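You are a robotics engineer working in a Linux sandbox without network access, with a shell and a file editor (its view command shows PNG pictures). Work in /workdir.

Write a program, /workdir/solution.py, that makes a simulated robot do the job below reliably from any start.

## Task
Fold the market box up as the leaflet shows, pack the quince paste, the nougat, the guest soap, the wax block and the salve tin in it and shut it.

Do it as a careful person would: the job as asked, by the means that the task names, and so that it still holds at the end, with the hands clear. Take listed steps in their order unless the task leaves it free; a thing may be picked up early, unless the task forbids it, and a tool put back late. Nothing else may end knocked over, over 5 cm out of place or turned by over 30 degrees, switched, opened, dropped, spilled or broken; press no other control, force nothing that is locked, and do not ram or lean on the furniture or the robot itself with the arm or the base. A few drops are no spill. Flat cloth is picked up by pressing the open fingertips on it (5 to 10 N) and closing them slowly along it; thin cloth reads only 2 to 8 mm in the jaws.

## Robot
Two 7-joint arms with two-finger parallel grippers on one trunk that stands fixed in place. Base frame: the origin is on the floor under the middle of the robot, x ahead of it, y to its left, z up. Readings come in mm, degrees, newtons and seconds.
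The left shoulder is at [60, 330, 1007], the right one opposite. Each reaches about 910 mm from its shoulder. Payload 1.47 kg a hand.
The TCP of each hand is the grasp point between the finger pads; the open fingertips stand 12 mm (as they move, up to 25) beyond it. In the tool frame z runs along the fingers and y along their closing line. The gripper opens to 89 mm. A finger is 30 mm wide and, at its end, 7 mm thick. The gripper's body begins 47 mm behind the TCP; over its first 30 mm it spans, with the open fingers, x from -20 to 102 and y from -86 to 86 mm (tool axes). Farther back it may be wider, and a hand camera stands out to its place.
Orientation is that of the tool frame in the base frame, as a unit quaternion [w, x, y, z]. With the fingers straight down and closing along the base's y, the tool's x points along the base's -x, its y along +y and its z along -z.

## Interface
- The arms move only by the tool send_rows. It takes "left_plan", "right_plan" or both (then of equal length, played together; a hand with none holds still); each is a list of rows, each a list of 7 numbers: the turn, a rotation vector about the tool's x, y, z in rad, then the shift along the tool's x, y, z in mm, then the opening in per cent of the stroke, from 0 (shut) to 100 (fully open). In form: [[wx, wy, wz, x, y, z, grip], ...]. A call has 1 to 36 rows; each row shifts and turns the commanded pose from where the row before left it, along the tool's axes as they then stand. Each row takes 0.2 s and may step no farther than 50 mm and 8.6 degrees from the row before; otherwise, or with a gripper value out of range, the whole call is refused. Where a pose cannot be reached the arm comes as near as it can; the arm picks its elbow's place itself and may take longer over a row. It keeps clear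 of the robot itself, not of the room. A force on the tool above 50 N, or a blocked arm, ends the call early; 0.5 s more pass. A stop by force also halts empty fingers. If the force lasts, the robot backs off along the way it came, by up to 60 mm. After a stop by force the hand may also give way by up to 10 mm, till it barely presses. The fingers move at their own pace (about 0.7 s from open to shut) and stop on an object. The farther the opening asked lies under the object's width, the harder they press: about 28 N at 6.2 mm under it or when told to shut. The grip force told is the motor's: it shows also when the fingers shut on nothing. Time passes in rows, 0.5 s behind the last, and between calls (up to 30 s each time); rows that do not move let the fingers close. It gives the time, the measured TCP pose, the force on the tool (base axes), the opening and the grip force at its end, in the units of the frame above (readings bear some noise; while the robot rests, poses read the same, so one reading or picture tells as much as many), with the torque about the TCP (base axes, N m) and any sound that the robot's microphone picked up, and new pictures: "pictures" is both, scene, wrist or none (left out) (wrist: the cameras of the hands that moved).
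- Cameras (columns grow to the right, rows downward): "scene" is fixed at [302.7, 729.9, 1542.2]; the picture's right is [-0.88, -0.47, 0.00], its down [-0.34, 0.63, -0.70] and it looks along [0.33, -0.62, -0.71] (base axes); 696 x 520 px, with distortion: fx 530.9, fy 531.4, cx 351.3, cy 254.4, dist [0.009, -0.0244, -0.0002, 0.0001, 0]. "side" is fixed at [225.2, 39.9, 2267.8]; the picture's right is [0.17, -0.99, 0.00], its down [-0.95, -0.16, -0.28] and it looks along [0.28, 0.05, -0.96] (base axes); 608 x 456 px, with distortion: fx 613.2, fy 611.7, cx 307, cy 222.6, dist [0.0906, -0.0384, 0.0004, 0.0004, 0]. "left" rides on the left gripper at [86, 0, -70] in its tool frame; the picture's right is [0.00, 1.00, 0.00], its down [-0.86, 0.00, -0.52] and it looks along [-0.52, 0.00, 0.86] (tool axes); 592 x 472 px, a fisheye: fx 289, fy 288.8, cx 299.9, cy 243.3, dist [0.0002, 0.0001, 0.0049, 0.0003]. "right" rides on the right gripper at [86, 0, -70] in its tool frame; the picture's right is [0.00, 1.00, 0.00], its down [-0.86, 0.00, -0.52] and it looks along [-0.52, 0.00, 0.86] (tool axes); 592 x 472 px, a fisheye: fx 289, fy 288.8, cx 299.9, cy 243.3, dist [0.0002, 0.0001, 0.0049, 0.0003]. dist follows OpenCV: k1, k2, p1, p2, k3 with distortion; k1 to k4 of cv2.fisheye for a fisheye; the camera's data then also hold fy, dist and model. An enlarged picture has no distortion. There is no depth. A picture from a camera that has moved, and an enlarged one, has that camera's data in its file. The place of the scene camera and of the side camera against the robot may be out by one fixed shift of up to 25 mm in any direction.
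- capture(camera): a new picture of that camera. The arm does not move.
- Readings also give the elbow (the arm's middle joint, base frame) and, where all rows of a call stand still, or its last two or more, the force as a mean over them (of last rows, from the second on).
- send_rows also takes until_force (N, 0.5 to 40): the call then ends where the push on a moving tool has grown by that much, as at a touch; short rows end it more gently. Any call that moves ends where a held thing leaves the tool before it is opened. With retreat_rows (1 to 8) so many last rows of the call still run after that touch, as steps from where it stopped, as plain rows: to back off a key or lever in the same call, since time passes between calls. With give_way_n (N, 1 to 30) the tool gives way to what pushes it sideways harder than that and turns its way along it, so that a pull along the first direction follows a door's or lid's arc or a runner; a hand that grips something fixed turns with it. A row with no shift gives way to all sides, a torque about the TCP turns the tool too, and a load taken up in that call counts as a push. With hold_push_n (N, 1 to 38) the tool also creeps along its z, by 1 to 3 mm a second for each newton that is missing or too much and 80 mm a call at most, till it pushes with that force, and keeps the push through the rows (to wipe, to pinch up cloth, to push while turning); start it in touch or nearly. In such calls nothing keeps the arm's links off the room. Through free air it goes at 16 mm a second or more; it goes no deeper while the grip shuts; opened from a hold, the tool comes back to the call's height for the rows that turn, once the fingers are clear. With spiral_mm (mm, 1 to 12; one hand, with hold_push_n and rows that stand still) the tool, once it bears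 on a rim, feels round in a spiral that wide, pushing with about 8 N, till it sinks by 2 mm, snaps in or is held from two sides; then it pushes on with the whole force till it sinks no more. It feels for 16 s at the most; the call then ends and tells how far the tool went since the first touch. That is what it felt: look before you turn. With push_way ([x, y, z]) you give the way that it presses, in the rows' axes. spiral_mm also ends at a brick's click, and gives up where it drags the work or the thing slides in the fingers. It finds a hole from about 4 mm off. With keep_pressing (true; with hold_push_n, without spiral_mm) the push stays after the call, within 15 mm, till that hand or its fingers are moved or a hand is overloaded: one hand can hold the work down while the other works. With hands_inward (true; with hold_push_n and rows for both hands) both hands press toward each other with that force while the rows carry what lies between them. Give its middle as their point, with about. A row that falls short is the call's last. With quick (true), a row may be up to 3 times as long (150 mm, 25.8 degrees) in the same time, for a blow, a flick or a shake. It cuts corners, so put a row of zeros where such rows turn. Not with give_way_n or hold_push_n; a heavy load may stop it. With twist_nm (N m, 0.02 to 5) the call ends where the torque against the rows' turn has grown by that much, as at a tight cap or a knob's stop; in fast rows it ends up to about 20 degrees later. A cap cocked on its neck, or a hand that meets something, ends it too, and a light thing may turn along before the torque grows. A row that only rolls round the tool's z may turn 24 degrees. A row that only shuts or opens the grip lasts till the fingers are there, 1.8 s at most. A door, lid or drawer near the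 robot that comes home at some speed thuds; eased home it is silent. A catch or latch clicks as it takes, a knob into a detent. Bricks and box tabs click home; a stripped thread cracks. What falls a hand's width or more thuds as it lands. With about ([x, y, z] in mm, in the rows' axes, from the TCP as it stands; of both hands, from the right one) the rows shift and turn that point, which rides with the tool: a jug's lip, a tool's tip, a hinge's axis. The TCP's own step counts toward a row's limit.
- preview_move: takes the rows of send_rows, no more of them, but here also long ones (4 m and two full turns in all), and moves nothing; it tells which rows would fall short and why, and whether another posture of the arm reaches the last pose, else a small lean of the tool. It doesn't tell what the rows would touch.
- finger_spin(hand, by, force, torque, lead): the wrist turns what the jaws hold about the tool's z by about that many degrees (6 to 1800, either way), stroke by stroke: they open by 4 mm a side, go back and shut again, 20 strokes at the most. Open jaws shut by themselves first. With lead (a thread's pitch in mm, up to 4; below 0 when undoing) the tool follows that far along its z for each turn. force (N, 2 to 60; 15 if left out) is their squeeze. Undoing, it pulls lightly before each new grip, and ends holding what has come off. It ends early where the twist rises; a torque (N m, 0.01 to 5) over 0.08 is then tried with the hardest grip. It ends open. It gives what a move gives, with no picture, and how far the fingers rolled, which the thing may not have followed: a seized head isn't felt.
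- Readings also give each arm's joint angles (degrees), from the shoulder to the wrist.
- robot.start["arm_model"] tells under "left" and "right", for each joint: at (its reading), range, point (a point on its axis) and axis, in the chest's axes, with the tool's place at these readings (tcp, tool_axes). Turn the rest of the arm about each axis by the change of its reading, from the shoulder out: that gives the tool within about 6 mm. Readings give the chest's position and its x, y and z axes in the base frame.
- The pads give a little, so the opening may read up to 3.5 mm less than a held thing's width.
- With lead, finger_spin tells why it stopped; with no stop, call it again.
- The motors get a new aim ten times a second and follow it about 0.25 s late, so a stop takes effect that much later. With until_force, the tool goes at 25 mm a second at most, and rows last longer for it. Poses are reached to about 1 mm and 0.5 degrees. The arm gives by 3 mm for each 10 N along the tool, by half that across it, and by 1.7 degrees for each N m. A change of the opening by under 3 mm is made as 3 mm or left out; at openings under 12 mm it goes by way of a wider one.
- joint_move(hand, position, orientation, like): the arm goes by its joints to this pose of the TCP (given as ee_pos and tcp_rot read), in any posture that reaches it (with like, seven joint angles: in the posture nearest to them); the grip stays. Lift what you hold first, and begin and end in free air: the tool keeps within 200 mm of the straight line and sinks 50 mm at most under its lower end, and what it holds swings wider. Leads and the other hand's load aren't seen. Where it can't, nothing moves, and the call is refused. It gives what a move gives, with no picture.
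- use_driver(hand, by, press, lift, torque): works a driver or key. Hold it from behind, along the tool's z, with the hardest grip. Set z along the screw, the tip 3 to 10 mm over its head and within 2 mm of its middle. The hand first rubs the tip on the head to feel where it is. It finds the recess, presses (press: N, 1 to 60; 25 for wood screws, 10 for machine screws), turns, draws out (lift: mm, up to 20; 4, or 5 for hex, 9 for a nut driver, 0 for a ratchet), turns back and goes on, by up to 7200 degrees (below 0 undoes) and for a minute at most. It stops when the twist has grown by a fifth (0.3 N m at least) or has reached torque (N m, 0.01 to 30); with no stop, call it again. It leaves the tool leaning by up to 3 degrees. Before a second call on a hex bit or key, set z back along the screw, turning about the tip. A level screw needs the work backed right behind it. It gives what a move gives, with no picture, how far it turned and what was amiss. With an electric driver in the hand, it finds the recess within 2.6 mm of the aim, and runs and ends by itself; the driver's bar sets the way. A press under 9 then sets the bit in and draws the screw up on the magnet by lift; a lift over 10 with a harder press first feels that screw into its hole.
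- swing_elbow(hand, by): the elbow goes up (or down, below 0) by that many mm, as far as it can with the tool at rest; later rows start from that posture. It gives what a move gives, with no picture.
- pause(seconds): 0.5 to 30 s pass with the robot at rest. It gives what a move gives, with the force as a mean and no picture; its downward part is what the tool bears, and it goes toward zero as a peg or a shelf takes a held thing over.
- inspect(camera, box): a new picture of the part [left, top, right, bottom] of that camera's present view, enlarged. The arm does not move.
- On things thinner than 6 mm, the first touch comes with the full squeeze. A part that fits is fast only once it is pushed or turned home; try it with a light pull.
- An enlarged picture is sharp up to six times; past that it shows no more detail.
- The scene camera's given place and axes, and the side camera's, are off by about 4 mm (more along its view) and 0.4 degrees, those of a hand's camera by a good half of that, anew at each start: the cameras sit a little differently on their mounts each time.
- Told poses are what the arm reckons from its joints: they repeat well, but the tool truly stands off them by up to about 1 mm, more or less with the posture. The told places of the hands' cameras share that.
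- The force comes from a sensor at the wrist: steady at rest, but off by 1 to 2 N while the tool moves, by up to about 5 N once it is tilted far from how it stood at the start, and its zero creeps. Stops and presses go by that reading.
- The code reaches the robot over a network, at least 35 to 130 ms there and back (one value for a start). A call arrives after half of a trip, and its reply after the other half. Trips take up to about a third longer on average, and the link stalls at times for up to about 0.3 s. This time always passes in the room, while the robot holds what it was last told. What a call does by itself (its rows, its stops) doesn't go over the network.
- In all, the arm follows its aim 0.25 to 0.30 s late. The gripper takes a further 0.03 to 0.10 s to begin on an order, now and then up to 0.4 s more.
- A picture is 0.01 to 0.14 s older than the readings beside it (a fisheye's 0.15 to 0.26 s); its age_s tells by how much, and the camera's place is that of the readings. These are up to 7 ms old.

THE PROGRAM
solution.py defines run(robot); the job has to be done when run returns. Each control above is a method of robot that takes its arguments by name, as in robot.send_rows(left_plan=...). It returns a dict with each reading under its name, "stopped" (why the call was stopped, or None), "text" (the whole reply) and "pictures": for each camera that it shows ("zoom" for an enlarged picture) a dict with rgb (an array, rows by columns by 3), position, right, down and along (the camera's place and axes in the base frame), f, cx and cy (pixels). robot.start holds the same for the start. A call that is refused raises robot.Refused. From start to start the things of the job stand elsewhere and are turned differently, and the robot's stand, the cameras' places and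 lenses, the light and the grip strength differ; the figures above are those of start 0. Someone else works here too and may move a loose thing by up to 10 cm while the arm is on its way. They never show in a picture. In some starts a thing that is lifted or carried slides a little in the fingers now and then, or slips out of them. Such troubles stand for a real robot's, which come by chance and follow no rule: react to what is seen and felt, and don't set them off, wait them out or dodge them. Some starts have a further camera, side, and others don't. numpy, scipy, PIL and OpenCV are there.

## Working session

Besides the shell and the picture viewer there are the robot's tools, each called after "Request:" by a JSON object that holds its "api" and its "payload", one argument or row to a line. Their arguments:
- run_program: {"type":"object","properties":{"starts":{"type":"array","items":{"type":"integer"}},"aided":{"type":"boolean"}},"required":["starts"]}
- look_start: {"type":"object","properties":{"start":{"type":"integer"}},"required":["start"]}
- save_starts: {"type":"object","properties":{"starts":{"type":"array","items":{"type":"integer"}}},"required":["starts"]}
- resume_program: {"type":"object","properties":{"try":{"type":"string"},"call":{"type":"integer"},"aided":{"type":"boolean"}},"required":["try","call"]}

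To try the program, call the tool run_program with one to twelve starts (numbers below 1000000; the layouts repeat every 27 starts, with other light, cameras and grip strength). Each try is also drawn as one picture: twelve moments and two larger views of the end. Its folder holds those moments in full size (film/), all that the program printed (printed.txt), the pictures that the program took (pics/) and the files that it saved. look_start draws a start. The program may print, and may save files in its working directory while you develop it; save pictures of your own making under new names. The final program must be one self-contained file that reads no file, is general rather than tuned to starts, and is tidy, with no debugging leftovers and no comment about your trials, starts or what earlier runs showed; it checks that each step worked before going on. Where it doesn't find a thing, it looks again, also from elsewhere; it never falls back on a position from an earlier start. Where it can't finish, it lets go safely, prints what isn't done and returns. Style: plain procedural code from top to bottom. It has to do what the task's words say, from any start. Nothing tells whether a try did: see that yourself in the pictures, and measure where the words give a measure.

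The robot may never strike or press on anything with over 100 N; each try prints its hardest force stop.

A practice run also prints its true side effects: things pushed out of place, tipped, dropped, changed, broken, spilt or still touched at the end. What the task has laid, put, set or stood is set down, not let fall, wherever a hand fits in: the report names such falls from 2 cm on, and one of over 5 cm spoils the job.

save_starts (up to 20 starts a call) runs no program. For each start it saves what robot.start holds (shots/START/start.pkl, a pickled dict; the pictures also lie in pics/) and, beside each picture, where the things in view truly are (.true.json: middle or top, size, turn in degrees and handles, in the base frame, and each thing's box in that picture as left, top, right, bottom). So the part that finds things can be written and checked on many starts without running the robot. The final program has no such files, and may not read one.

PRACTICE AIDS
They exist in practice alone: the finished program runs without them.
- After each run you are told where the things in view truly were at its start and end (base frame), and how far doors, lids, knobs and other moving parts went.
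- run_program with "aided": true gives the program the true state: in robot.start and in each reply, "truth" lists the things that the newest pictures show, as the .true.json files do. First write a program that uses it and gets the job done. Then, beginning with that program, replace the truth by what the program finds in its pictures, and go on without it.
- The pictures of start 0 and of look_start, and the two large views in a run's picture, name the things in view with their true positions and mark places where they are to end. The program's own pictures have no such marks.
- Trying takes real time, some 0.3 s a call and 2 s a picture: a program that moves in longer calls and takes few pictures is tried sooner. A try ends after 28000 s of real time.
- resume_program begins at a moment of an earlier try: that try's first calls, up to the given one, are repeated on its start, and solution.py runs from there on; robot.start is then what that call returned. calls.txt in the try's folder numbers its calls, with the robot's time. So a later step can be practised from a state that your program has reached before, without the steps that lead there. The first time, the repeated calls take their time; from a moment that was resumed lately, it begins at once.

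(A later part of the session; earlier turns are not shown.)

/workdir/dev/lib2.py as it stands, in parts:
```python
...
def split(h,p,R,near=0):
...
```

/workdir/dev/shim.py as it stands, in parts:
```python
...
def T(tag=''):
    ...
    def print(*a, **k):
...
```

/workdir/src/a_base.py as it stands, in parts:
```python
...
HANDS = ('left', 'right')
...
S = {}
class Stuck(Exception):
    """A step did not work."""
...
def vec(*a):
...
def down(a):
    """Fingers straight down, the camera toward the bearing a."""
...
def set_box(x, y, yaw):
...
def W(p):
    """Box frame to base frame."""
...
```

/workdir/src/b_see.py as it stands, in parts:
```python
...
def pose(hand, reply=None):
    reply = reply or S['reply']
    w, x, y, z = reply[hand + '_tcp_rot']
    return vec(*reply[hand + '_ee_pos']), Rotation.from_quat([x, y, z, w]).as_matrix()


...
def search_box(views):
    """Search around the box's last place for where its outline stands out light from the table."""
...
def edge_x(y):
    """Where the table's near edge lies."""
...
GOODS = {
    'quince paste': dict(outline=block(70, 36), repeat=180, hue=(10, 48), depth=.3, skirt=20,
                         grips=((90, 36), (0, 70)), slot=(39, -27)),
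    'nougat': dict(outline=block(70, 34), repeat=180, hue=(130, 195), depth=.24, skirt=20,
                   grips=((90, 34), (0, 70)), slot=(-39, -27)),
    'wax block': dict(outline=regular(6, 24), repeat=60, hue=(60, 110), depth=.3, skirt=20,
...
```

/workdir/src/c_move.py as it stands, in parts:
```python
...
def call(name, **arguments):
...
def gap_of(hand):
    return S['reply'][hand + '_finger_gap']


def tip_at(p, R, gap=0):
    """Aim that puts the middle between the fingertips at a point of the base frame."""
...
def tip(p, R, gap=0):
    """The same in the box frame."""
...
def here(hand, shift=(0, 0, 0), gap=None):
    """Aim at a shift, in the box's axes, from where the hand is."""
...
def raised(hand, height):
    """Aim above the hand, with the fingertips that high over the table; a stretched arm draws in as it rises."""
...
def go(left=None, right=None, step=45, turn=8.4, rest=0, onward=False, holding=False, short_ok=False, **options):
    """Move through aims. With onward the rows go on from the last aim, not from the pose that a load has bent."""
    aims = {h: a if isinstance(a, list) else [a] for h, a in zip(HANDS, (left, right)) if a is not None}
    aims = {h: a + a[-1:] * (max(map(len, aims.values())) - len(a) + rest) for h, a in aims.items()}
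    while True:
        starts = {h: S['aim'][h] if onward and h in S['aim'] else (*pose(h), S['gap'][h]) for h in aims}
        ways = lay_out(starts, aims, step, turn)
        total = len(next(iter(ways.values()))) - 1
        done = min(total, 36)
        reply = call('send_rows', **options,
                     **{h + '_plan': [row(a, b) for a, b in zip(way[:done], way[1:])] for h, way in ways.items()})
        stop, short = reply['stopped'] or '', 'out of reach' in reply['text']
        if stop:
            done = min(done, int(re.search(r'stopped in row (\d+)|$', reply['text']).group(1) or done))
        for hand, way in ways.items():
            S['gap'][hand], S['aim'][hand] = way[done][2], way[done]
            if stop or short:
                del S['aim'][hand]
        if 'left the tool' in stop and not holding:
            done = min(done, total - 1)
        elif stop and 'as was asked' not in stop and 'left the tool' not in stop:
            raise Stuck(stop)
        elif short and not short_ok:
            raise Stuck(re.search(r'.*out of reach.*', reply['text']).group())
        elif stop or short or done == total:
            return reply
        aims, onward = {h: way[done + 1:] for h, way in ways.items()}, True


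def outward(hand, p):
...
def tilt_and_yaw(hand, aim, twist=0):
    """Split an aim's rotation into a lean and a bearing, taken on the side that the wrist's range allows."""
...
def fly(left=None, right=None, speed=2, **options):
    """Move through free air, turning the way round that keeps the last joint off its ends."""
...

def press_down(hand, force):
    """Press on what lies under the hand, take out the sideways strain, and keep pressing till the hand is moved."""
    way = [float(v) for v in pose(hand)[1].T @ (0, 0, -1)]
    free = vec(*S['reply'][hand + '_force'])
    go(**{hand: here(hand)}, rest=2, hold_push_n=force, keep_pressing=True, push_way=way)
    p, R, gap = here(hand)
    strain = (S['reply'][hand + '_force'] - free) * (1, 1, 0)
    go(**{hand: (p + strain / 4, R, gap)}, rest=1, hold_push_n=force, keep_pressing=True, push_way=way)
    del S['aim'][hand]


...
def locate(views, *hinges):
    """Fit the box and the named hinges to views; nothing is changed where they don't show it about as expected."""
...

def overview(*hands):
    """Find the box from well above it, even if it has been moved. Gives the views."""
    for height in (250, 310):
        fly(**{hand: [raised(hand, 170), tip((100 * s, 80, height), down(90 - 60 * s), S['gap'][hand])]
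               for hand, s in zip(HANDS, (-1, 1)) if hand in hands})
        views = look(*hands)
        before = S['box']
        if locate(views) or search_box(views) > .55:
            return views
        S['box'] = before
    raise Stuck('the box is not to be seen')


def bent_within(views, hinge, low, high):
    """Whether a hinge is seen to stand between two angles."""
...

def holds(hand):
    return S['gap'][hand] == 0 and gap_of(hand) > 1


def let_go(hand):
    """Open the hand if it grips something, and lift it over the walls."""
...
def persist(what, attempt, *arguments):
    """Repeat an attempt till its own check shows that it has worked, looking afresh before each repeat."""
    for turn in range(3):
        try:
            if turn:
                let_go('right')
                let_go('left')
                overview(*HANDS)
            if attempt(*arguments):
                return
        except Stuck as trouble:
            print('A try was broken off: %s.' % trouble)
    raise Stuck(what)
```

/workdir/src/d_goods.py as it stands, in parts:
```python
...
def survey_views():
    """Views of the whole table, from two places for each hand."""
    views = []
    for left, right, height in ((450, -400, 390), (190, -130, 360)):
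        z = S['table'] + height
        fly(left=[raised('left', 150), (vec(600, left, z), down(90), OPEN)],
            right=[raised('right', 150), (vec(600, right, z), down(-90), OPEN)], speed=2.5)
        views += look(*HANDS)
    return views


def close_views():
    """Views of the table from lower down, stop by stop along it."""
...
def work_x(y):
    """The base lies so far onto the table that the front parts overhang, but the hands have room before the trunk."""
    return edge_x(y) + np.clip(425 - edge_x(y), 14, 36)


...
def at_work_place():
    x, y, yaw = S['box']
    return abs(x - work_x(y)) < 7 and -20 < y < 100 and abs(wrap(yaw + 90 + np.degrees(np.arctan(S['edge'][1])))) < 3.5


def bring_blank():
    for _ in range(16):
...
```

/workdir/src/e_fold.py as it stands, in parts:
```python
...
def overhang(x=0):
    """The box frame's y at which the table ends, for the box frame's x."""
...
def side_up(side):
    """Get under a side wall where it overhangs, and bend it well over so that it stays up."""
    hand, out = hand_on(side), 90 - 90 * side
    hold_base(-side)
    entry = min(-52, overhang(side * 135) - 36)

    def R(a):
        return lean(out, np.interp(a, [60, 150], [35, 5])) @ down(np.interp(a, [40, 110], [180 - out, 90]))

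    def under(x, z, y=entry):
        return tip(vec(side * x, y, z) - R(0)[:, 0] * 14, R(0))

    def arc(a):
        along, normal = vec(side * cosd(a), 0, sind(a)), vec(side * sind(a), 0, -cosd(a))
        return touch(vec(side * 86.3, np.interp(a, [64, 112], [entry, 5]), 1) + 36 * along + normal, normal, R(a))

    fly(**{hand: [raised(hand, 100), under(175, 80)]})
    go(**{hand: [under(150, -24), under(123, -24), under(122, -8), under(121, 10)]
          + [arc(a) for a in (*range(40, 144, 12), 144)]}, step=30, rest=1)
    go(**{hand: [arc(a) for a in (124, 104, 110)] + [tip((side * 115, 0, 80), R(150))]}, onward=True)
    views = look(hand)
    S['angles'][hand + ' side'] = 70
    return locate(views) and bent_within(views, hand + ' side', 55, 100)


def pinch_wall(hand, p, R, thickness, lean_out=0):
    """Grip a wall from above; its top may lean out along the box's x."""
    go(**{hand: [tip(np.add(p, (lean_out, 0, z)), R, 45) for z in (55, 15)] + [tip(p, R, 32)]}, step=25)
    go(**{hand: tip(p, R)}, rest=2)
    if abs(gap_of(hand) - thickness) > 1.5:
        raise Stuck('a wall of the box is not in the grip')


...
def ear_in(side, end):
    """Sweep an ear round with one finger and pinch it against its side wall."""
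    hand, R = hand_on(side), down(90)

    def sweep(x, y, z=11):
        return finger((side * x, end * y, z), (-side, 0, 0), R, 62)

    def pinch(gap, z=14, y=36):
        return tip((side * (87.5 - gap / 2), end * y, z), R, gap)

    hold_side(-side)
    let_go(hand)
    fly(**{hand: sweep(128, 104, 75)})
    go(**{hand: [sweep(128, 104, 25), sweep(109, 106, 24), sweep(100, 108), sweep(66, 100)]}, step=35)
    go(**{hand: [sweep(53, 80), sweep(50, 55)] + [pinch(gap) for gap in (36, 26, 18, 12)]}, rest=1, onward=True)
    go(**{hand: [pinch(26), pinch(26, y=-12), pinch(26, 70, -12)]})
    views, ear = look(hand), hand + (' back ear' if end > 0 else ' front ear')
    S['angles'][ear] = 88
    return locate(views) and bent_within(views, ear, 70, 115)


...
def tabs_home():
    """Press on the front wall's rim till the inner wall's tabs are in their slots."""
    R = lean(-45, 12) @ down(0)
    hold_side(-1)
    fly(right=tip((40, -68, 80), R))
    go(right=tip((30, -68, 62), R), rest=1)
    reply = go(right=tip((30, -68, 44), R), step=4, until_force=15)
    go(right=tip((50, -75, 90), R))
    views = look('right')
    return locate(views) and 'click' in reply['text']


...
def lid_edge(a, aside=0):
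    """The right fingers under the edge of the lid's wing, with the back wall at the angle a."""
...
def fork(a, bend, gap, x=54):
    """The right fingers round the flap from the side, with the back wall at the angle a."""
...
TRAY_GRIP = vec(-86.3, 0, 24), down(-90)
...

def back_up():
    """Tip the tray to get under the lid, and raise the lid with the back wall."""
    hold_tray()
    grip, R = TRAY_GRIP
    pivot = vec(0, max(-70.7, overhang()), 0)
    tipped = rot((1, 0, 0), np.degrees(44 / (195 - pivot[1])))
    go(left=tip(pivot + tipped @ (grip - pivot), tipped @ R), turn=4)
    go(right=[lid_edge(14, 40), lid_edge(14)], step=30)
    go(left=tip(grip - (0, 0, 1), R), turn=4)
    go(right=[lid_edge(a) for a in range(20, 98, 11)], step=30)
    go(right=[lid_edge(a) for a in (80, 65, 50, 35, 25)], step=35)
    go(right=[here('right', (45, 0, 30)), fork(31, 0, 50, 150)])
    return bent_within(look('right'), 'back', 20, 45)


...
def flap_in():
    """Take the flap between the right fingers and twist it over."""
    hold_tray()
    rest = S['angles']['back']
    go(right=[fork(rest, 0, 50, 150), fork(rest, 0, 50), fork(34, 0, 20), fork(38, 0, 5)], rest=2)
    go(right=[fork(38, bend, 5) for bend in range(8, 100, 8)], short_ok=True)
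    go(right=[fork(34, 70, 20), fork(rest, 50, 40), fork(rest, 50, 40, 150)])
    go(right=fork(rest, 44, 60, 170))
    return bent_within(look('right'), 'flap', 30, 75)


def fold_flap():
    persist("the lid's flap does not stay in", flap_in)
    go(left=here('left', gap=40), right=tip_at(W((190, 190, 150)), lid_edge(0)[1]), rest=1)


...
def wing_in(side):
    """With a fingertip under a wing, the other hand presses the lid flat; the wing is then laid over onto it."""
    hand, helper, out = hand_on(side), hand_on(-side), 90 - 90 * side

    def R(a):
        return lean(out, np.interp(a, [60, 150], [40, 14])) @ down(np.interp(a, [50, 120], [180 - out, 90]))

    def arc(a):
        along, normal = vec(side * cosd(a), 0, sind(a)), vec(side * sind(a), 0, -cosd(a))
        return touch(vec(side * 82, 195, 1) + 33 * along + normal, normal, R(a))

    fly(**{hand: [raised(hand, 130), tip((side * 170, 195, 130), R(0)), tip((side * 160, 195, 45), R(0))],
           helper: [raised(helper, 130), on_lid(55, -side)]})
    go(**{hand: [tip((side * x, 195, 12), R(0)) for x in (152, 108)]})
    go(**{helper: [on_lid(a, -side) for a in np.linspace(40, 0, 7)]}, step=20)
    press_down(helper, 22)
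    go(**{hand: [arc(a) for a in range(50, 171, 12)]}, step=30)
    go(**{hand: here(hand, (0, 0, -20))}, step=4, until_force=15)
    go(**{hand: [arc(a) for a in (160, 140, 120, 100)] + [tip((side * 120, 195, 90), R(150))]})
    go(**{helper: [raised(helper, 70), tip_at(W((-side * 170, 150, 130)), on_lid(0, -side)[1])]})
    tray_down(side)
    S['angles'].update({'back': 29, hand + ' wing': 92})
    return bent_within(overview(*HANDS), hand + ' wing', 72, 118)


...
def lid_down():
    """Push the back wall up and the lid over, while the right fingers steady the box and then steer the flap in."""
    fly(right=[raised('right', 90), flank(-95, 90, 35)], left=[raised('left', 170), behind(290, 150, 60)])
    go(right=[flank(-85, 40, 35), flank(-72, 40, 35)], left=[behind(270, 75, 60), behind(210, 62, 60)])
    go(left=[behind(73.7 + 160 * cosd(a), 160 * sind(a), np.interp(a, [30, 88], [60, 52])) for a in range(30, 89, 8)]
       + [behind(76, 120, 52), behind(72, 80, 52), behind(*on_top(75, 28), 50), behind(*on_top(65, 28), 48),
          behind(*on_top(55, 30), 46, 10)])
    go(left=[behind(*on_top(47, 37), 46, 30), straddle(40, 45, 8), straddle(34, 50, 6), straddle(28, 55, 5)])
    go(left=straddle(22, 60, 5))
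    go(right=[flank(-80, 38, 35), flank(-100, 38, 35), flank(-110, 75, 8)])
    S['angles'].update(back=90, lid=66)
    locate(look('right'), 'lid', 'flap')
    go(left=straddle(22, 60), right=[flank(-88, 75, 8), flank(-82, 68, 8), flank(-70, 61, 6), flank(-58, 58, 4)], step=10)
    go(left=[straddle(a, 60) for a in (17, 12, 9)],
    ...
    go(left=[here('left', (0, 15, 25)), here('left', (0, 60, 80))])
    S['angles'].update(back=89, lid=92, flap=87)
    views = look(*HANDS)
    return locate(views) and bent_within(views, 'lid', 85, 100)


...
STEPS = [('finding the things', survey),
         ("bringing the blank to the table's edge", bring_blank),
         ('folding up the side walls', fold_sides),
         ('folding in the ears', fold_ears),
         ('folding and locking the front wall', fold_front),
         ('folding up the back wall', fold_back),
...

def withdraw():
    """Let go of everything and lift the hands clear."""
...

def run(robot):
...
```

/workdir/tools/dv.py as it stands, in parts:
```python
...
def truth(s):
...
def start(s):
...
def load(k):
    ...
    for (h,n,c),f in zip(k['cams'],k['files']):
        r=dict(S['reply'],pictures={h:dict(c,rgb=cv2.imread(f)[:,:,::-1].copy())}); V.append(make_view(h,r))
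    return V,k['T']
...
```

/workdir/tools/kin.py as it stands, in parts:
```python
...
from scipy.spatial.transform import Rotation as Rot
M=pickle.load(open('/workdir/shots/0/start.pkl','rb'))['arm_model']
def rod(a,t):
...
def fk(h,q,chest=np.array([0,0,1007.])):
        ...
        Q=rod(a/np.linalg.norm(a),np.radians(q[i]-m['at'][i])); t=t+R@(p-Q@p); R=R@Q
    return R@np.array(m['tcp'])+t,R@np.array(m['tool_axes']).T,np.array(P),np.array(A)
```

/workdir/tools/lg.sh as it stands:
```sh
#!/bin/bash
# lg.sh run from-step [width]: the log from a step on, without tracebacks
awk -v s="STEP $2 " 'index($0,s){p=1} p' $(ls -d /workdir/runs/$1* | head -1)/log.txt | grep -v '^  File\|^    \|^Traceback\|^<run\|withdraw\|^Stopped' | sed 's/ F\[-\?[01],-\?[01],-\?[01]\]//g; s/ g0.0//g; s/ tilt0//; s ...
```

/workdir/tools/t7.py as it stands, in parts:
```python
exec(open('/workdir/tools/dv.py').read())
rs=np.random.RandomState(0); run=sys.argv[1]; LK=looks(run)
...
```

```bash
cd /workdir; tools/lg.sh 051_start4 2 170 | head -14; tools/lg.sh 051_start13 5 170 | tail -n +9; tools/lg.sh 051_start0 5 170 | grep -v '^#' | cut -c1-170; tools/lg.sh 051_start2 1 150 | tail -12
```

```text
==== STEP 2 fold_sides after call 35  wall 207
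#36 68s hold_base L[-175,-51,120] R[25,27,80] J1=161 
#38 71s hold_base R[24,24,8] J1=173 
#39 72s press_down R[24,24,5] F[5,-6,22] J1=174 
#40 73s press_down R[24,25,5] F[2,-3,18] J1=174 
#41 76s side_up L[-186,-78,71] 
#42 81s side_up L[-64,5,22] 
#43 83s side_up L[-115,1,80] 
   fit @side_up L8 0.21 [415.4, 46.5, -91.1] z740.1 moved [11.4, 1.3, -0.9] err(-11.7,-46.0,27.9) ls=42/70 lfe=47/0
   fit @side_up L8 0.30 [435.8, 50.6, -99.9] z740.1 moved [31.8, 5.3, -9.6] err(-25.1,-30.2,19.1) ls=42/70 lfe=47/0
#46 85s let_go R[26,23,61] J1=163 
#47 86s let_go L[-115,0,85] 
#48 88s overview L[-100,80,251] R[101,80,250] J1=146 
   fit @overview L9 0.16 [398.9, 50.1, -91.8] z740.1 moved [-5.1, 4.8, -1.6] err(-7.3,-61.3,27.2) ls=42/70 lfe=47/0
#134 209s back_up R[129,195,11] 
#135 210s back_up L[-87,1,25] F[-2,-3,10] g2.4 
#136 212s back_up R[109,69,116] F[9,2,1] 
#137 214s back_up R[114,187,25] 
#138 217s back_up R[150,246,106] g50.0 
   scan L19 back 42 true 31.8
==== STEP 6 fold_flap after call 140  wall 707
#141 221s flap_in R[59,238,129] F[6,7,3] g5.1 
#142 224s flap_in R[50,195,128] F[-1,2,0] g5.1 J7=-174 
#143 226s flap_in R[150,206,144] F[0,2,0] g40.1 
#144 228s flap_in R[169,208,146] F[-1,2,0] g59.8 
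   scan L20 flap 20 true 0.7 OLD
#147 229s let_go R[169,208,150] F[-1,2,-1] g59.8 
#148 231s let_go L[-86,1,24] g32.0 
#149 232s let_go L[-86,-1,68] g32.0 
#150 237s overview L[-100,82,250] g32.0 R[101,79,250] g59.8 
   fit @overview L21 0.57 [480.5, 98.0, -92.3] z739.8 moved [0.9, 1.7, -0.1] err(-1.0,0.4,-0.3) back=31/42 flap=1/20
   fit @overview L21 0.57 [480.5, 98.0, -92.3] z739.8 moved [0.9, 1.7, -0.1] err(-1.0,0.4,-0.3) back=31/42 flap=1/20
   fit search_box L21 0.57 [480.5, 98.0, -92.3] z739.8 moved [0.9, 1.7, -0.1] err(-1.0,0.4,-0.3) back=31/42 flap=1/20
#154 245s hold_tray L[-87,1,79] g44.9 R[179,191,70] 
   fit @hold_tray L22 0.66 [480.9, 98.0, -92.3] z739.8 moved [0.4, -0.0, 0.0] err(-1.0,0.8,-0.3) back=31/42
#158 247s pinch_wall L[-87,-1,24] g32.0 
#159 249s pinch_wall L[-86,1,24] g2.4 
#160 252s flap_in R[54,232,127] F[0,2,0] g4.4 
#161 255s flap_in R[54,199,129] F[0,2,0] g4.4 J7=-175 
#162 258s flap_in R[150,205,146] F[-1,2,0] g40.5 
#163 259s flap_in R[171,209,145] F[-1,2,0] g60.5 
   scan L23 flap 86 true 0.7 OLD
#166 261s let_go R[171,209,150] F[0,2,-1] g60.5 
#167 262s let_go L[-86,1,23] g32.0 
#168 263s let_go L[-86,1,72] g32.0 
#169 268s overview L[-101,81,249] g32.0 R[101,79,250] g60.5 
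   fit @overview L24 0.53 [480.6, 98.9, -92.5] z739.8 moved [-0.3, 0.9, -0.2] err(-0.9,0.5,-0.5) back=29/42 flap=1/86
   fit @overview L24 0.53 [480.6, 98.9, -92.5] z739.8 moved [-0.3, 0.9, -0.2] err(-0.9,0.5,-0.5) back=29/42 flap=1/86
   fit search_box L24 0.53 [480.6, 98.9, -92.5] z739.8 moved [5.7, 0.9, -0.2] err(-0.9,0.5,-0.5) back=29/42 flap=1/86
#173 273s overview L[-100,79,310] g32.0 R[100,80,310] g60.5 
   fit @overview L25 0.54 [480.1, 98.5, -92.6] z739.8 moved [-0.7, 0.5, -0.3] err(-0.5,0.1,-0.6) flap=1/86
   fit @overview L25 0.53 [480.1, 98.5, -92.6] z739.8 moved [-0.7, 0.5, -0.3] err(-0.5,0.1,-0.6) flap=1/86
   fit search_box L25 0.53 [480.1, 98.5, -92.6] z739.8 moved [-0.7, 0.5, -0.3] err(-0.5,0.1,-0.6) flap=1/86
A try was broken off: the box is not to be seen.
wall 887 sim 287
==== STEP 5 fold_back after call 135  wall 710
   fit @hold_tray L20 0.70 [431.7, 38.2, -91.1] z740.2 moved [0.1, 0.8, 0.2] err(-1.3,1.7,-0.1) 
   scan L21 back 32 true 32.1
==== STEP 6 fold_flap after call 152  wall 782
   scan L22 flap 44 true 93.7 OLD
==== STEP 7 fold_wings after call 159  wall 830
   fit @overview L23 0.82 [429.6, 44.0, -94.3] z740.2 moved [-2.1, 5.8, -3.2] err(-0.1,0.6,-0.3) 
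   scan L23 right wing 92 true 92.8
   fit @overview L24 0.80 [429.3, 40.9, -92.1] z740.2 moved [-0.3, -3.2, 2.2] err(0.1,0.3,-0.1) 
   scan L24 left wing 96 true 92.7
==== STEP 8 set_for_packing after call 190  wall 989
   fit @carry_box L25 0.72 [430.0, 40.1, -92.1] z740.2 moved [0.7, -0.7, -0.1] err(0.8,1.0,-0.1) 
   fit @carry_box L26 0.76 [495.9, 41.3, -89.8] z740.2 moved [-0.2, 0.4, 0.2] err(1.7,0.9,0.2) 
==== STEP 9 pack_goods after call 200  wall 1020
   see L27 qu[574, -248, 9] err(2.0,-1.3,0) z750
   fit @pack_good L28 0.65 [494.9, 43.6, -89.9] z740.2 moved [-1.0, 2.3, -0.1] err(-0.6,-0.1,0.1) 
   see L29 qu[468, 2, 91] err(1.3,-1.7,0) z752
   see L30 no[753, -179, 22] err(0.7,-1.2,-0) z750
   fit @pack_good L31 0.90 [495.2, 43.0, -90.0] z740.2 moved [0.3, -0.6, -0.1] err(0.0,0.2,0.0) 
   see L32 no[468, 78, 90] err(0.6,-3.6,-0) z752
   see L33 wa[674, 369, 1] err(1.0,1.3,-0) z750
   fit @pack_good L34 0.65 [494.0, 43.4, -90.0] z740.2 moved [-1.2, 0.4, -0.0] err(-0.4,-1.0,0.0) 
   see L35 wa[518, 94, 3] err(0.4,0.3,4) z752
   see L36 sa[662, 502, 0] err(0.4,-0.1,-3) z750
   fit @pack_good L37 0.82 [494.7, 44.1, -89.9] z740.2 moved [0.7, 0.7, 0.1] err(-1.1,-0.3,0.1) 
   see L38 sa[520, -8, -1] err(1.6,1.7,1) z752
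   see L39 gu[671, -336, 107] err(-3.3,-2.2,-5) z750
   fit @pack_good L40 0.78 [494.3, 43.3, -90.1] z740.2 moved [-0.4, -0.8, -0.2] err(-0.3,-0.7,-0.1) 
   see L41 guest soap NONE
   see L42 qu[467, 5, 91] err(0.8,0.6,1) z752 no[463, 83, 93] err(0.9,2.4,-1) z752 tilt0 wa[519, 97, 2] err(1.1,2.7,3) z752 tilt0 sa[519, -9, -1] err(1.3,0.6,1) z752 tilt
   fit @overview L43 0.80 [494.9, 43.0, -89.9] z740.2 moved [0.6, -0.2, 0.1] err(-0.0,-0.1,0.1) 
   see L43 gu[521, 42, 3] err(-2.7,-6.2,2) z752
==== STEP 10 shut_box after call 277  wall 1312
   fit @carry_box L44 0.69 [495.3, 42.5, -89.8] z740.2 moved [0.4, -0.5, 0.2] err(0.5,0.3,0.2) 
   fit @carry_box L45 0.77 [524.2, -19.8, -0.1] z740.2 moved [-1.7, 0.2, -0.1] err(1.2,-0.8,-0.1) 
   fit @lid_down L46 0.70 [525.6, -20.5, -0.5] z740.2 moved [1.4, -0.7, -0.4] err(2.6,-0.5,-0.5) 
   fit @lid_down L47 0.82 [525.1, -24.0, -0.4] z740.2 moved [-0.4, -3.5, 0.1] err(2.1,-1.0,-0.4) 
   scan L47 lid 92 true 90.9
The box is folded, packed and shut.
wall 1443 sim 482
   fit see_blank L4 0.85 [526.5, 115.2, -156.0] z740.3 moved [-0.7, -0.5, 0.1] err(1.6,2.3,-0.0) 
   see L4 wa[497, 375, -1] err(-1.5,-2.8,3) z750 nougat NONE
#22 43s guide_blank L[-108,-145,7] R[135,138,7] 
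#23 45s guide_blank L[-108,-145,0] J1=140 row 5 (left hand): touch
#24 46s guide_blank R[135,138,0] row 5 (right hand): touch
#25 49s guide_blank L[-65,-149,0] F[-3,1,5] R[116,152,0] F[1,-1,5] 
#26 50s guide_blank L[-65,-151,68] R[120,155,68] 
   fit see_blank L5 0.93 [513.6, 100.8, -148.3] z740.3 moved [-0.6, -6.2, -1.2] err(1.5,1.7,0.7) 
   see L5 wa[497, 375, -2] err(-0.8,-3.3,2) z750 no[604, -263, 107] err(2.4,-2.0,0) z750 tilt0
#29 54s guide_blank L[-133,129,110] J1=175 R[136,138,29] left hand out of reach, approached as far as the arm can: row 5 (row 5: joint 1 at its end (1
The left hand could not be lifted clear: left hand out of reach, approached as far as the arm can: row 1 (row 1: joint 1 at its end (1 is at the shoul
wall 179 sim 61
```

```bash
cd /workdir && cat > tools/t8.py <<'E'
exec(open('/workdir/tools/kin.py').read())
import sys
np.set_printoptions(precision=0,suppress=True,linewidth=200)
def calls(run):
    f=open(f'/workdir/runs/{run}/calls.pkl','rb'); out=[]
    while True:
        try: out.append(pickle.load(f))
        except EOFError: return out
def ik(h,q,p,R,lam=.02,it=6):
    q=np.array(q,float)
    for _ in range(it):
        a,B,P,A=fk(h,q); e=np.r_[(p-a)/1000,Rot.from_matrix(R@B.T).as_rotvec()*.3]
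        J=np.vstack([np.cross(A,(a-P)/1000).T,A.T*.3])
        q+=np.degrees(J.T@np.linalg.solve(J@J.T+lam**2*np.eye(6),e))
    return q
if __name__=='__main__':
  h=sys.argv[2]
  for n,name,kw,q0,r in calls(sys.argv[1]):
    if h+'_plan' not in kw or not int(sys.argv[3])<=n<=int(sys.argv[4]): continue
    q=q0[h]; p,R=fk(h,q)[:2]
    for w in kw[h+'_plan']:
        for k in range(2):
            p=p+R@np.array(w[3:6])/2 if k==0 else p0+R0@np.array(w[3:6])
            if k==0: p0,R0=p-R@np.array(w[3:6])/2,R
            R=R@Rot.from_rotvec(np.array(w[:3])/2).as_matrix(); q=ik(h,q,p,R)
    d=np.array(r[h+'_joint angles'])
    if np.abs(d-q0[h]).max()>8: print(n,d,'err',(q-d)[:3],np.array(r[h+'_elbow']))
E
python3 tools/t8.py 051_start2 left 0 40; echo; python3 tools/t8.py 051_start4 right 0 40;echo;  python3 tools/t8.py 051_start0 right 105 160
```

```text
1 [ 31.  33. -71.  64.  32. 102.  60.] err [-0.  0. -0.] [ 235.  284. 1243.]
4 [ 62.  34. -74.  71.  33.  97.  85.] err [-1. -0.  1.] [ 188.  198. 1241.]
8 [ 42.  32. -44. 114.  31.  46. -57.] err [ 0.  0. -0.] [ 224.  231. 1235.]
14 [ 94.  15. -69. 151.  31.  27.  15.] err [-1.  0.  2.] [ 102.  234. 1285.]
15 [108.  14. -74. 153.  33.  26.  34.] err [ 2.  1. -2.] [  82.  232. 1287.]
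16 [ 143.   26. -113.  151.   35.   45.   31.] err [ 2. -1. -2.] [  -1.  224. 1278.]
19 [ 137.  -33. -129.  118.  -36.   46.   53.] err [-1. -1.  2.] [ 224.  429. 1234.]
25 [ 138.  -30. -132.  127.  -38.   38.   66.] err [ 1.  0. -1.] [ 218.  419. 1243.]
26 [ 129.  -20. -122.  127.  -24.   45.   57.] err [-1. -0.  1.] [ 175.  401. 1272.]
29 [175. -75. -98.  50. -74.  94.  77.] err [  8.   9. -39.] [ 348.  301. 1077.]

1 [ 34.  26. -61.  68.  23.  98.  69.] err [ 1.  1. -2.] [ 211. -283. 1259.]
4 [ 57.  32. -58.  65.  27.  96.  96.] err [-1. -1.  2.] [ 195. -205. 1241.]
7 [ 59.  30. -42. 116.  29.  44.  21.] err [-0.  0. -0.] [ 183. -194. 1242.]
13 [102.  13. -62. 150.  26.  26.  88.] err [-0.  0.  1.] [  86. -232. 1287.]
15 [ 154.   19. -114.  149.   27.   42.   90.] err [-52. -38.  49.] [  12. -253. 1291.]
18 [ 169.  -61. -121.   81.  -53.   68.  -56.] err [ 3.  3. -6.] [ 333. -338. 1126.]
24 [ 156.  -49. -122.  110.  -54.   53.  -28.] err [ 1. -0. -1.] [ 296. -387. 1179.]
28 [ 159.  -18. -118.  122.  -20.   51.  114.] err [ 8.  4. -9.] [ 180. -326. 1279.]
32 [123. -44. -86. 130. -50.  65. -24.] err [-0.  2. -1.] [ 214. -470. 1220.]
36 [ 161.  -22. -121.  128.  -12.   32.  138.] err [ 2.  2. -2.] [ 201. -331. 1269.]
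38 [ 173.  -30. -135.  129.  -24.   22.  144.] err [-0.  0. -0.] [ 243. -316. 1241.]

108 [ 62.  24. -41. 116.  22.  48.   9.] err [-1. -1.  1.] [ 163. -210. 1259.]
109 [ 61.  34. -34. 111.  27.  43.  12.] err [ 1.  0. -1.] [ 184. -168. 1224.]
110 [ 71.  27. -37. 122.  25.  39.  19.] err [-1. -0.  1.] [ 145. -179. 1249.]
111 [ 81.  13. -42. 129.  13.  42.  31.] err [ 1.  0. -1.] [ 111. -234. 1284.]
114 [ 77. -36. -64. 172.  53.  18.  56.] err [-1.  1.  1.] [  72. -489. 1258.]
115 [ 128.  -78. -100.  162.   56.  -32.   39.] err [-0. -2.  1.] [ 276. -527. 1061.]
116 [130. -36. -80. 162.  54. -22.   4.] err [ 1. -0. -1.] [ 205. -422. 1250.]
118 [124. -22. -88. 153.  46.   8.  -8.] err [-0.  0.  0.] [ 162. -388. 1280.]
119 [133. -24. -93. 153.  51.  -2.  -4.] err [ 1.  0. -0.] [ 183. -384. 1273.]
120 [ 177.   -6. -137.  152.  -19.    4.  101.] err [ 26.   1. -22.] [ 129. -298. 1295.]
121 [ 173.  -12. -129.  142.  -35.   22.  139.] err [ 16.   3. -16.] [ 157. -301. 1287.]
122 [ 167.  -22. -122.  132.  -31.   39.  143.] err [ 6.  3. -6.] [ 203. -317. 1268.]
123 [ 170.  -25. -126.  132.  -34.   38.  160.] err [ 3.  2. -3.] [ 218. -315. 1259.]
127 [ 155.  -12. -108.  132.  -16.   45.  150.] err [-0. -0.  0.] [ 152. -317. 1290.]
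130 [147.   3. -99. 144.   6.  25. 134.] err [-7. -3.  6.] [  82. -282. 1300.]
131 [ 161.   -9. -114.  142.  -24.   23.  158.] err [-1. -1.  1.] [ 141. -307. 1293.]
133 [ 160.   10. -111.  146.   19.   28.  125.] err [-1.  0.  1.] [  44. -272. 1299.]
138 [ 131.  -54. -117.  109.   -7.   38.  -84.] err [ 13.  13. -15.] [ 260. -490. 1159.]
146 [ 142.  -61. -124.  105.   -9.   31.  -83.] err [-0. -0.  0.] [ 301. -461. 1124.]
148 [ 119.  -41. -100.  135.   -0.   25.  -77.] err [ 1. -1. -0.] [ 203. -479. 1222.]
149 [ 142.  -59. -123.  106.   -7.   31.  -82.] err [-0.  1. -0.] [ 298. -457. 1134.]
150 [ 134.  -85. -115.   84.   25.   57.  -60.] err [ 0.  0. -1.] [ 300. -506. 1012.]
153 [ 140.  -85. -110.   90.   28.   45.  -68.] err [-0. -1.  0.] [ 317. -480. 1016.]
154 [ 130. -102.  -99.  100.   -4.   37. -145.] err [ 0.  1. -0.] [ 284. -514.  940.]
155 [ 128.  -90. -107.   91.   13.   52. -104.] err [-0. -0.  0.] [ 280. -530.  989.]
159 [ 127.  -47. -111.  106.   -2.   48.  -83.] err [-0.  0.  0.] [ 236. -483. 1192.]
160 [ 138.  -55. -122.  106.   -8.   35.  -83.] err [ 0.  0. -0.] [ 280. -470. 1151.]
```

```bash
cd /workdir && cat > tools/dry.py <<'E'
# dry run of the whole program on a mock robot with a pseudo-inverse arm: catches Python errors, refused rows, joint limits
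exec(open('/workdir/tools/dv.py').read())
D=pickle.load(open('/workdir/view/surveys.pkl','rb'))
class Mock:
    class Refused(Exception): pass
    def __init__(s,k):
        s.start=pickle.load(open(f'/workdir/shots/{k}/start.pkl','rb')); s.r={a:b for a,b in s.start.items() if a!='pictures'}; s.n=0; s.worst={}; s.jm=[]
        s.M={h:{a:np.array(b,float) for a,b in m.items()} for h,m in s.start['arm_model'].items() if h in HANDS}; s.chest=vec(*s.start['chest position']); s.off={}
        for h in HANDS: s.off[h]=0; s.off[h]=pose(h,s.r)[0]-s.fk(h,s.r[h+'_joint angles'])[0]
    def fk(s,h,q):
        m=s.M[h]; R=np.eye(3); t=s.chest+s.off[h]; P=[]; A=[]
        for a,p,d in zip(m['axis'],m['point'],np.radians(q-m['at'])):
            P.append(R@p+t); A.append(R@a); Q=cv2.Rodrigues(a*d)[0]; t=t+R@(p-Q@p); R=R@Q
        return R@m['tcp']+t,R@m['tool_axes'].T,np.array(P),np.array(A)
    def ik(s,h,q,p,R,it=8,like=None):
        q=np.array(q,float); lo,hi=s.M[h]['range'].T
        for _ in range(it):
            a,B,P,A=s.fk(h,q); e=np.r_[(p-a)/1000,cv2.Rodrigues(R@B.T)[0].ravel()*.3]
            if like is None and np.linalg.norm(e)<1e-4: break
            J=np.vstack([np.cross(A,(a-P)/1000).T,A.T*.3]); w=np.ones(7)
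            for _ in range(2):
                Jw=J*w; G=Jw.T@np.linalg.inv(Jw@Jw.T+.012**2*np.eye(6)); d=np.degrees(G@e)
                if like is not None: n=np.linalg.svd(J)[2][-1]; d+=.5*n*(n@(like-q))
                d*=min(1,15/np.abs(d).max()); bad=(q+d>hi)|(q+d<lo)
                if not bad.any(): break
                w[bad]=0
            q=np.clip(q+d,lo,hi)
        a,B,P,A=s.fk(h,q)
        return q,np.linalg.norm(p-a)+np.degrees(np.linalg.norm(cv2.Rodrigues(R@B.T)[0])),P[3]
    def reply(s,**k): s.n+=1; return dict(s.r,stopped=None,text='click',**k)
    def pause(s,seconds): s.r['t']+=seconds; return s.reply()
    def capture(s,camera): return dict(stopped=None,text='',pictures=s.start['pictures'])
    def who(s):
        f=sys._getframe(2)
        while f.f_code.co_name in('go','fly','call','send_rows','note','unwind','<listcomp>'): f=f.f_back
        return f.f_code.co_name
    def note(s,h,q,miss):
        for k,v,bad in (('J1',abs(q[0]),abs(q[0])>135),('J2',abs(q[1]),abs(q[1])>105),('J4',q[3],q[3]>174),('J6',-q[5],q[5]<5),('J7',abs(q[6]),abs(q[6])>172),('MISS',miss,miss>2)):
            if bad: key=s.who()+h[0].upper(); d=s.worst.setdefault(key,{}); d[k]=max(d.get(k,-999),round(v))
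    def put(s,h,q,p,R):
        w=Rotation.from_matrix(R).as_quat(); s.r[h+'_ee_pos']=p; s.r[h+'_tcp_rot']=[w[3],*w[:3]]; s.r[h+'_joint angles']=q
    def joint_move(s,hand,position,orientation,like):
        w,x,y,z=orientation; R=Rotation.from_quat([x,y,z,w]).as_matrix(); p=vec(*position); q0=vec(*s.r[hand+'_joint angles']); p0=pose(hand,s.r)[0]
        q,miss,_=s.ik(hand,like,p,R,40,vec(*like)); q,miss,_=s.ik(hand,q,p,R)
        pts=np.array([s.fk(hand,q0+(q-q0)*u)[0] for u in np.linspace(0,1,11)]); u=np.clip((pts-p0)@(p-p0)/((p-p0)@(p-p0)+1e-6),0,1)
        dev=np.linalg.norm(pts-p0-u[:,None]*(p-p0),axis=1).max(); sink=min(p[2],p0[2])-pts[:,2].min()
        if dev>60 or sink>20: s.jm.append('%s%s dev%d sink%d'%(s.who(),hand[0].upper(),dev,sink))
        if miss>1 or dev>200 or sink>50: raise s.Refused('no way')
        s.put(hand,q,p,R); s.r['t']+=2; s.moves=getattr(s,'moves',0)+1; return s.reply()
    def send_rows(s,left_plan=None,right_plan=None,quick=False,**o):
        assert set(o)<={'until_force','hold_push_n','keep_pressing','push_way','pictures'},o
        k=3 if quick else 1
        for h,pl in zip(HANDS,(left_plan,right_plan)):
            if pl is None: continue
            assert 1<=len(pl)<=36; p,R=pose(h,s.r); n=len(pl); q=s.r[h+'_joint angles']
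            for w in pl:
                assert np.linalg.norm(w[3:6])<=50*k and np.degrees(np.linalg.norm(w[:3]))<=8.6*k and 0<=w[6]<=100,w
                p0,R0=p,R
                for u in (.5,1) if quick or np.linalg.norm(w[3:6])>25 else (1,):
                    p=p0+R0@w[3:6]*u; R=R0@cv2.Rodrigues(np.array(w[:3])*u)[0]; q,miss,_=s.ik(h,q,p,R)
                s.note(h,q,miss)
            s.put(h,q,p,R); s.r[h+'_finger_gap']=w[6]*.888
            if VERB and s.who() in VERB: print('  ',s.who(),h,np.round(q).astype(int))
            if w[6]==0 and s.who()=='pinch_wall': s.r[h+'_finger_gap']=2.3
        s.r['t']+=.5+.2*n
        return s.reply()
def gap_of(hand):
    g=S['reply'][hand+'_finger_gap']; f=sys._getframe(1); v=f.f_locals
    return g if g>3 or f.f_code.co_name in('holds','withdraw') else v.get('width',v.get('thickness',8))
def look(*hands): S['robot'].n+=len(hands); return []
def fit_box(*a,**k): return .9
def recheck(*a,**k): return []
def scan_hinge(v,h): return S['angles'].get(h,0)
def survey():
    survey_views()
    S.update({a:b for a,b in D[K].items() if a in('box','edge','room')}); T=truth(K)
    S['goods']={n:vec(*T[n]['centre'][:2],T[n]['yaw']) if n in T else vec(600,-400,0) for n in GOODS}
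STEPS[0]=(STEPS[0][0],survey)
import os; VERB=os.environ.get('V','').split()
exec(open('/workdir/tools/dry_extra.py').read())
for K in map(int,sys.argv[1:]):
    m=Mock(K); _p=print; print=lambda *a,**k: None if a and str(a[0]).startswith('The box is f') else _p(*a,**k); run(m); print=_p
    print(K,'x%.0f y%.0f'%(S['edge'][0],WORK[1]),'n',m.n,'t%.0f'%m.r['t'],'jm',getattr(m,'moves',0),*m.jm,'|',' '.join(k+':'+','.join('%s=%d'%i for i in d.items()) for k,d in m.worst.items()),flush=True)
E
cat > tools/dry_extra.py <<'E'
_bb=bring_blank
def _b2():
    global WORK
    _bb(); WORK=S['box'].copy()
STEPS[1]=(STEPS[1][0],_b2)
E
python3 - <<'E'
def sub(f,a,b):
    s=open(f).read(); assert s.count(a)==1,(f,a,s.count(a)); open(f,'w').write(s.replace(a,b))
c='/workdir/src/c_move.py'; e='/workdir/src/e_fold.py'; d='/workdir/src/d_goods.py'
s=open(c).read()
a=s.index('def overview('); b=s.index('def holds(')
s=s[:a]+'''def from_above(*hands, height=250):
    """Views from well above the box."""
    fly(**{hand: [raised(hand, 170), tip((100 * s, 80, height), down(90 - 60 * s), S['gap'][hand])]
           for hand, s in zip(HANDS, (-1, 1)) if hand in hands})
    unwind(*hands)
    return look(*hands)


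def overview(*hands):
    """Find the box from above, even if it has been moved. Gives the views."""
    for height in (250, 310):
        views = from_above(*hands, height=height)
        before = S['box']
        if locate(views) or search_box(views) > .55:
            return views
        S['box'] = before
    raise Stuck('the box is not to be seen')


def bent(views, hinge, angle, leeway):
    """Whether the views show the box with a hinge standing at about this angle."""
    S['angles'][hinge] = angle
    found = locate(views)
    seen = scan_hinge(views, hinge)
    if abs(seen - angle) > leeway:
        S['angles'][hinge] = seen
    return found and abs(seen - angle) <= leeway


'''+s[b:]
s=s.replace('''def press_down(''','''def unwind(*hands):
    """Rows let an elbow wander: bring it back up over the arm. For hands in free air."""
    for hand in hands:
        p, R = pose(hand)
        mirror = 1 if hand == 'right' else -1
        toward = outward(hand, p - 247 * R[:, 2])
        natural = [mirror * toward, 20, 0, 110, 0, 55, mirror * (toward - tilt_and_yaw(hand, (p, R))[1])]
        joints = S['reply'][hand + '_joint angles']
        if abs(joints[2]) > 25 or joints[5] < 0:
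            try:
                call('joint_move', hand=hand, position=[float(v) for v in p], like=[float(v) for v in natural],
                     orientation=[float(v) for v in S['reply'][hand + '_tcp_rot']])
            except S['robot'].Refused:
                continue


def press_down(''')
open(c,'w').write(s)
sub(e,"entry = min(-52, overhang(side * 135) - 36)","entry = min(-52, overhang(side * 135) - 19)")
sub(e,"np.interp(a, [64, 112], [entry, 5])","np.interp(a, [50, 110], [entry, 5])")
sub(e,"[under(150, -24), under(123, -24), under(122, -8), under(121, 10)]","[under(150, -14), under(128, -14), under(126, -2), under(121, 10)]")
sub(e,'''    def under(x, z, y=entry):
        return tip(vec(side * x, y, z)''','''    def under(x, z):
        return tip(vec(side * x, entry, z)''')
sub(e,'''    views = look(hand)
    S['angles'][hand + ' side'] = 70
    return locate(views) and bent_within(views, hand + ' side', 55, 100)''','''    return bent(look(hand), hand + ' side', 70, 15)''')
sub(e,'''    views, ear = look(hand), hand + (' back ear' if end > 0 else ' front ear')
    S['angles'][ear] = 88
    return locate(views) and bent_within(views, ear, 70, 115)''','''    return bent(look(hand), hand + (' back ear' if end > 0 else ' front ear'), 88, 20)''')
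sub(e,'''    go(right=[here('right', (45, 0, 30)), fork(31, 0, 50, 150)])
    return bent_within(look('right'), 'back', 20, 45)
''','''    go(right=here('right', (45, 0, 30)))
    views = from_above('right')
    return bent(views, 'back', 31, 10) and locate(views, 'back')
''')
sub(e,'''    rest = S['angles']['back']
    go(right=[fork(rest, 0, 50, 150), fork(rest, 0, 50),''','''    x, y, yaw = S['box']
    slide_tray(min(x, max(490, edge_x(y) - 32)), y, yaw)
    rest = S['angles']['back']
    fly(right=[tip_at(W((170, 190, 150)), lid_edge(0)[1]), fork(rest, 0, 50, 150)])
    go(right=[fork(rest, 0, 50),''')
sub(e,'''    go(right=fork(rest, 44, 60, 170))
    return bent_within(look('right'), 'flap', 30, 75)
''','''    go(right=tip_at(W((170, 190, 150)), lid_edge(0)[1]))
    slide_tray(work_x(y), y, yaw)
    return bent(from_above('right'), 'flap', 45, 20)
''')
sub(e,'''    go(left=here('left', gap=40), right=tip_at(W((190, 190, 150)), lid_edge(0)[1]), rest=1)
''','''    let_go('left')
''')
sub(e,'''def back_up():''','''def slide_tray(*box):
    set_box(*box)
    go(left=tip(*TRAY_GRIP), step=15)


def back_up():''')
sub(e,'''    S['angles'].update({'back': 29, hand + ' wing': 92})
    return bent_within(overview(*HANDS), hand + ' wing', 72, 118)''','''    S['angles'].update({'back': 29, hand + ' wing': 92})
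    return bent(overview(*HANDS), hand + ' wing', 92, 22)''')
sub(e,'''    S['angles'].update(back=89, lid=92, flap=87)
    views = look(*HANDS)
    return locate(views) and bent_within(views, 'lid', 85, 100)''','''    S['angles'].update(back=89, flap=87)
    return bent(look(*HANDS), 'lid', 92, 7)''')
sub(d,"np.clip(425 - edge_x(y), 14, 36)","np.clip(425 - edge_x(y), 14, 33)")
sub(d,'''        views += look(*HANDS)
    return views


def close_views''','''        unwind(*HANDS)
        views += look(*HANDS)
    return views


def close_views''')
E
time python3 tools/dry.py 0 2 4 9
```

```text
0 x407 y40 n 273 t369 jm 5 from_aboveR dev78 sink0 | front_overR:J6=30,J1=175 tabs_homeR:J1=168 hold_trayR:J1=170 back_upR:J1=153 from_aboveR:J1=175
2 x409 y52 n 274 t376 jm 7 survey_viewsL dev40 sink37 survey_viewsR dev31 sink29 from_aboveR dev91 sink0 | front_overR:J6=-4 tabs_homeR:J1=158 hold_trayR:J1=169 back_upR:J1=151 from_aboveR:J1=174
4 x359 y40 n 264 t360 jm 7 survey_viewsR dev27 sink26 | side_upR:J6=6,J1=174 hold_sideR:J1=157 pinch_wallR:J1=167 let_goR:J1=167 ear_inR:J1=170 front_overR:J4=181,J6=35,J1=175 tabs_homeR:J1=172 hold_trayR:J1=175 back_upR:J1=162 from_aboveR:J1=175 flap_inR:J7=175
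9 x497 y40 n 302 t395 jm 3 from_aboveR dev44 sink41 | 
real	0m13.195s
user	0m12.861s
sys	0m0.484s
```

```bash
cd /workdir && V="survey_views guide_blank bring_blank hold_base side_up hold_side front_over" python3 tools/dry.py 4 | grep -v left | cut -c1-70 | awk '{printf "%s |", $0; if (NR%3==0) print ""}' | sed 's/right//g; s/  */ /g'; python3 - <<'E'
import pickle
D=pickle.load(open('/workdir/view/surveys.pkl','rb'))
print(sorted(round(v['edge'][0]) for v in (D.values() if isinstance(D,dict) else D) if v))
st=pickle.load(open('/workdir/shots/0/start.pkl','rb'))
E
```

```text
 survey_views [ 35 26 -63 68 24 98 69] | survey_views [ 14 23 10 66 -4 92 112] | guide_blank [ 5 23 14 118 -9 40 48] |
 guide_blank [ 6 26 14 118 -10 37 48] | guide_blank [ 6 28 13 118 -11 35 49] | guide_blank [ 18 6 13 151 -3 23 100] |
 guide_blank [ 23 3 15 154 -2 22 124] | guide_blank [ 24 -11 15 153 5 38 119] | guide_blank [ 15 35 8 99 -6 47 -71] |
 guide_blank [ 15 37 7 99 -6 44 -71] | guide_blank [ 15 38 7 99 -6 43 -71] | guide_blank [ 21 28 7 115 -6 36 -58] |
 guide_blank [ 20 20 8 114 -4 46 -60] | bring_blank [ 40 6 -1 126 0 48 99] | bring_blank [ 33 -2 -3 137 0 46 -60] |
 hold_base [ 42 9 -1 131 22 32 113] | hold_base [ 40 19 2 131 29 22 106] | hold_base [ 42 -18 -7 150 -3 48 37] |
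 side_up [ 74 -34 -66 167 11 22 -89] | side_up [ 174 -18 -136 136 -15 27 51] | side_up [ 150 1 -114 141 9 37 29] |
 hold_side [ 157 -16 -118 130 -20 44 53] | front_over [ 71 -45 -62 181 36 13 69] | front_over [ 129 -74 -104 170 38 -34 56] |
 front_over [126 -30 -75 171 34 -23 27] | front_over [123 -27 -70 172 37 -20 28] | front_over [117 -28 -81 161 26 1 10] |
 front_over [128 -27 -87 161 31 -8 15] | front_over [ 153 -1 -107 158 -8 2 97] | front_over [ 167 -8 -120 147 -33 21 141] |
 front_over [ 169 -17 -121 138 -26 35 143] | front_over [ 175 -19 -127 138 -28 33 160] | front_over [ 174 -19 -126 138 -29 34 162] |
 front_over [ 174 -19 -125 139 -29 33 162] | front_over [ 174 -19 -125 139 -29 33 162] | front_over [ 156 1 -105 137 2 43 139] |
4 x359 y40 n 264 t360 jm 7 survey_viewsR dev27 sink26 | side_upR:J6=6, |[357, 359, 363, 365, 405, 407, 407, 407, 409, 411, 411, 415, 443, 449, 451, 451, 451, 453, 457, 457, 459, 461, 491, 493, 497, 499, 503]
```

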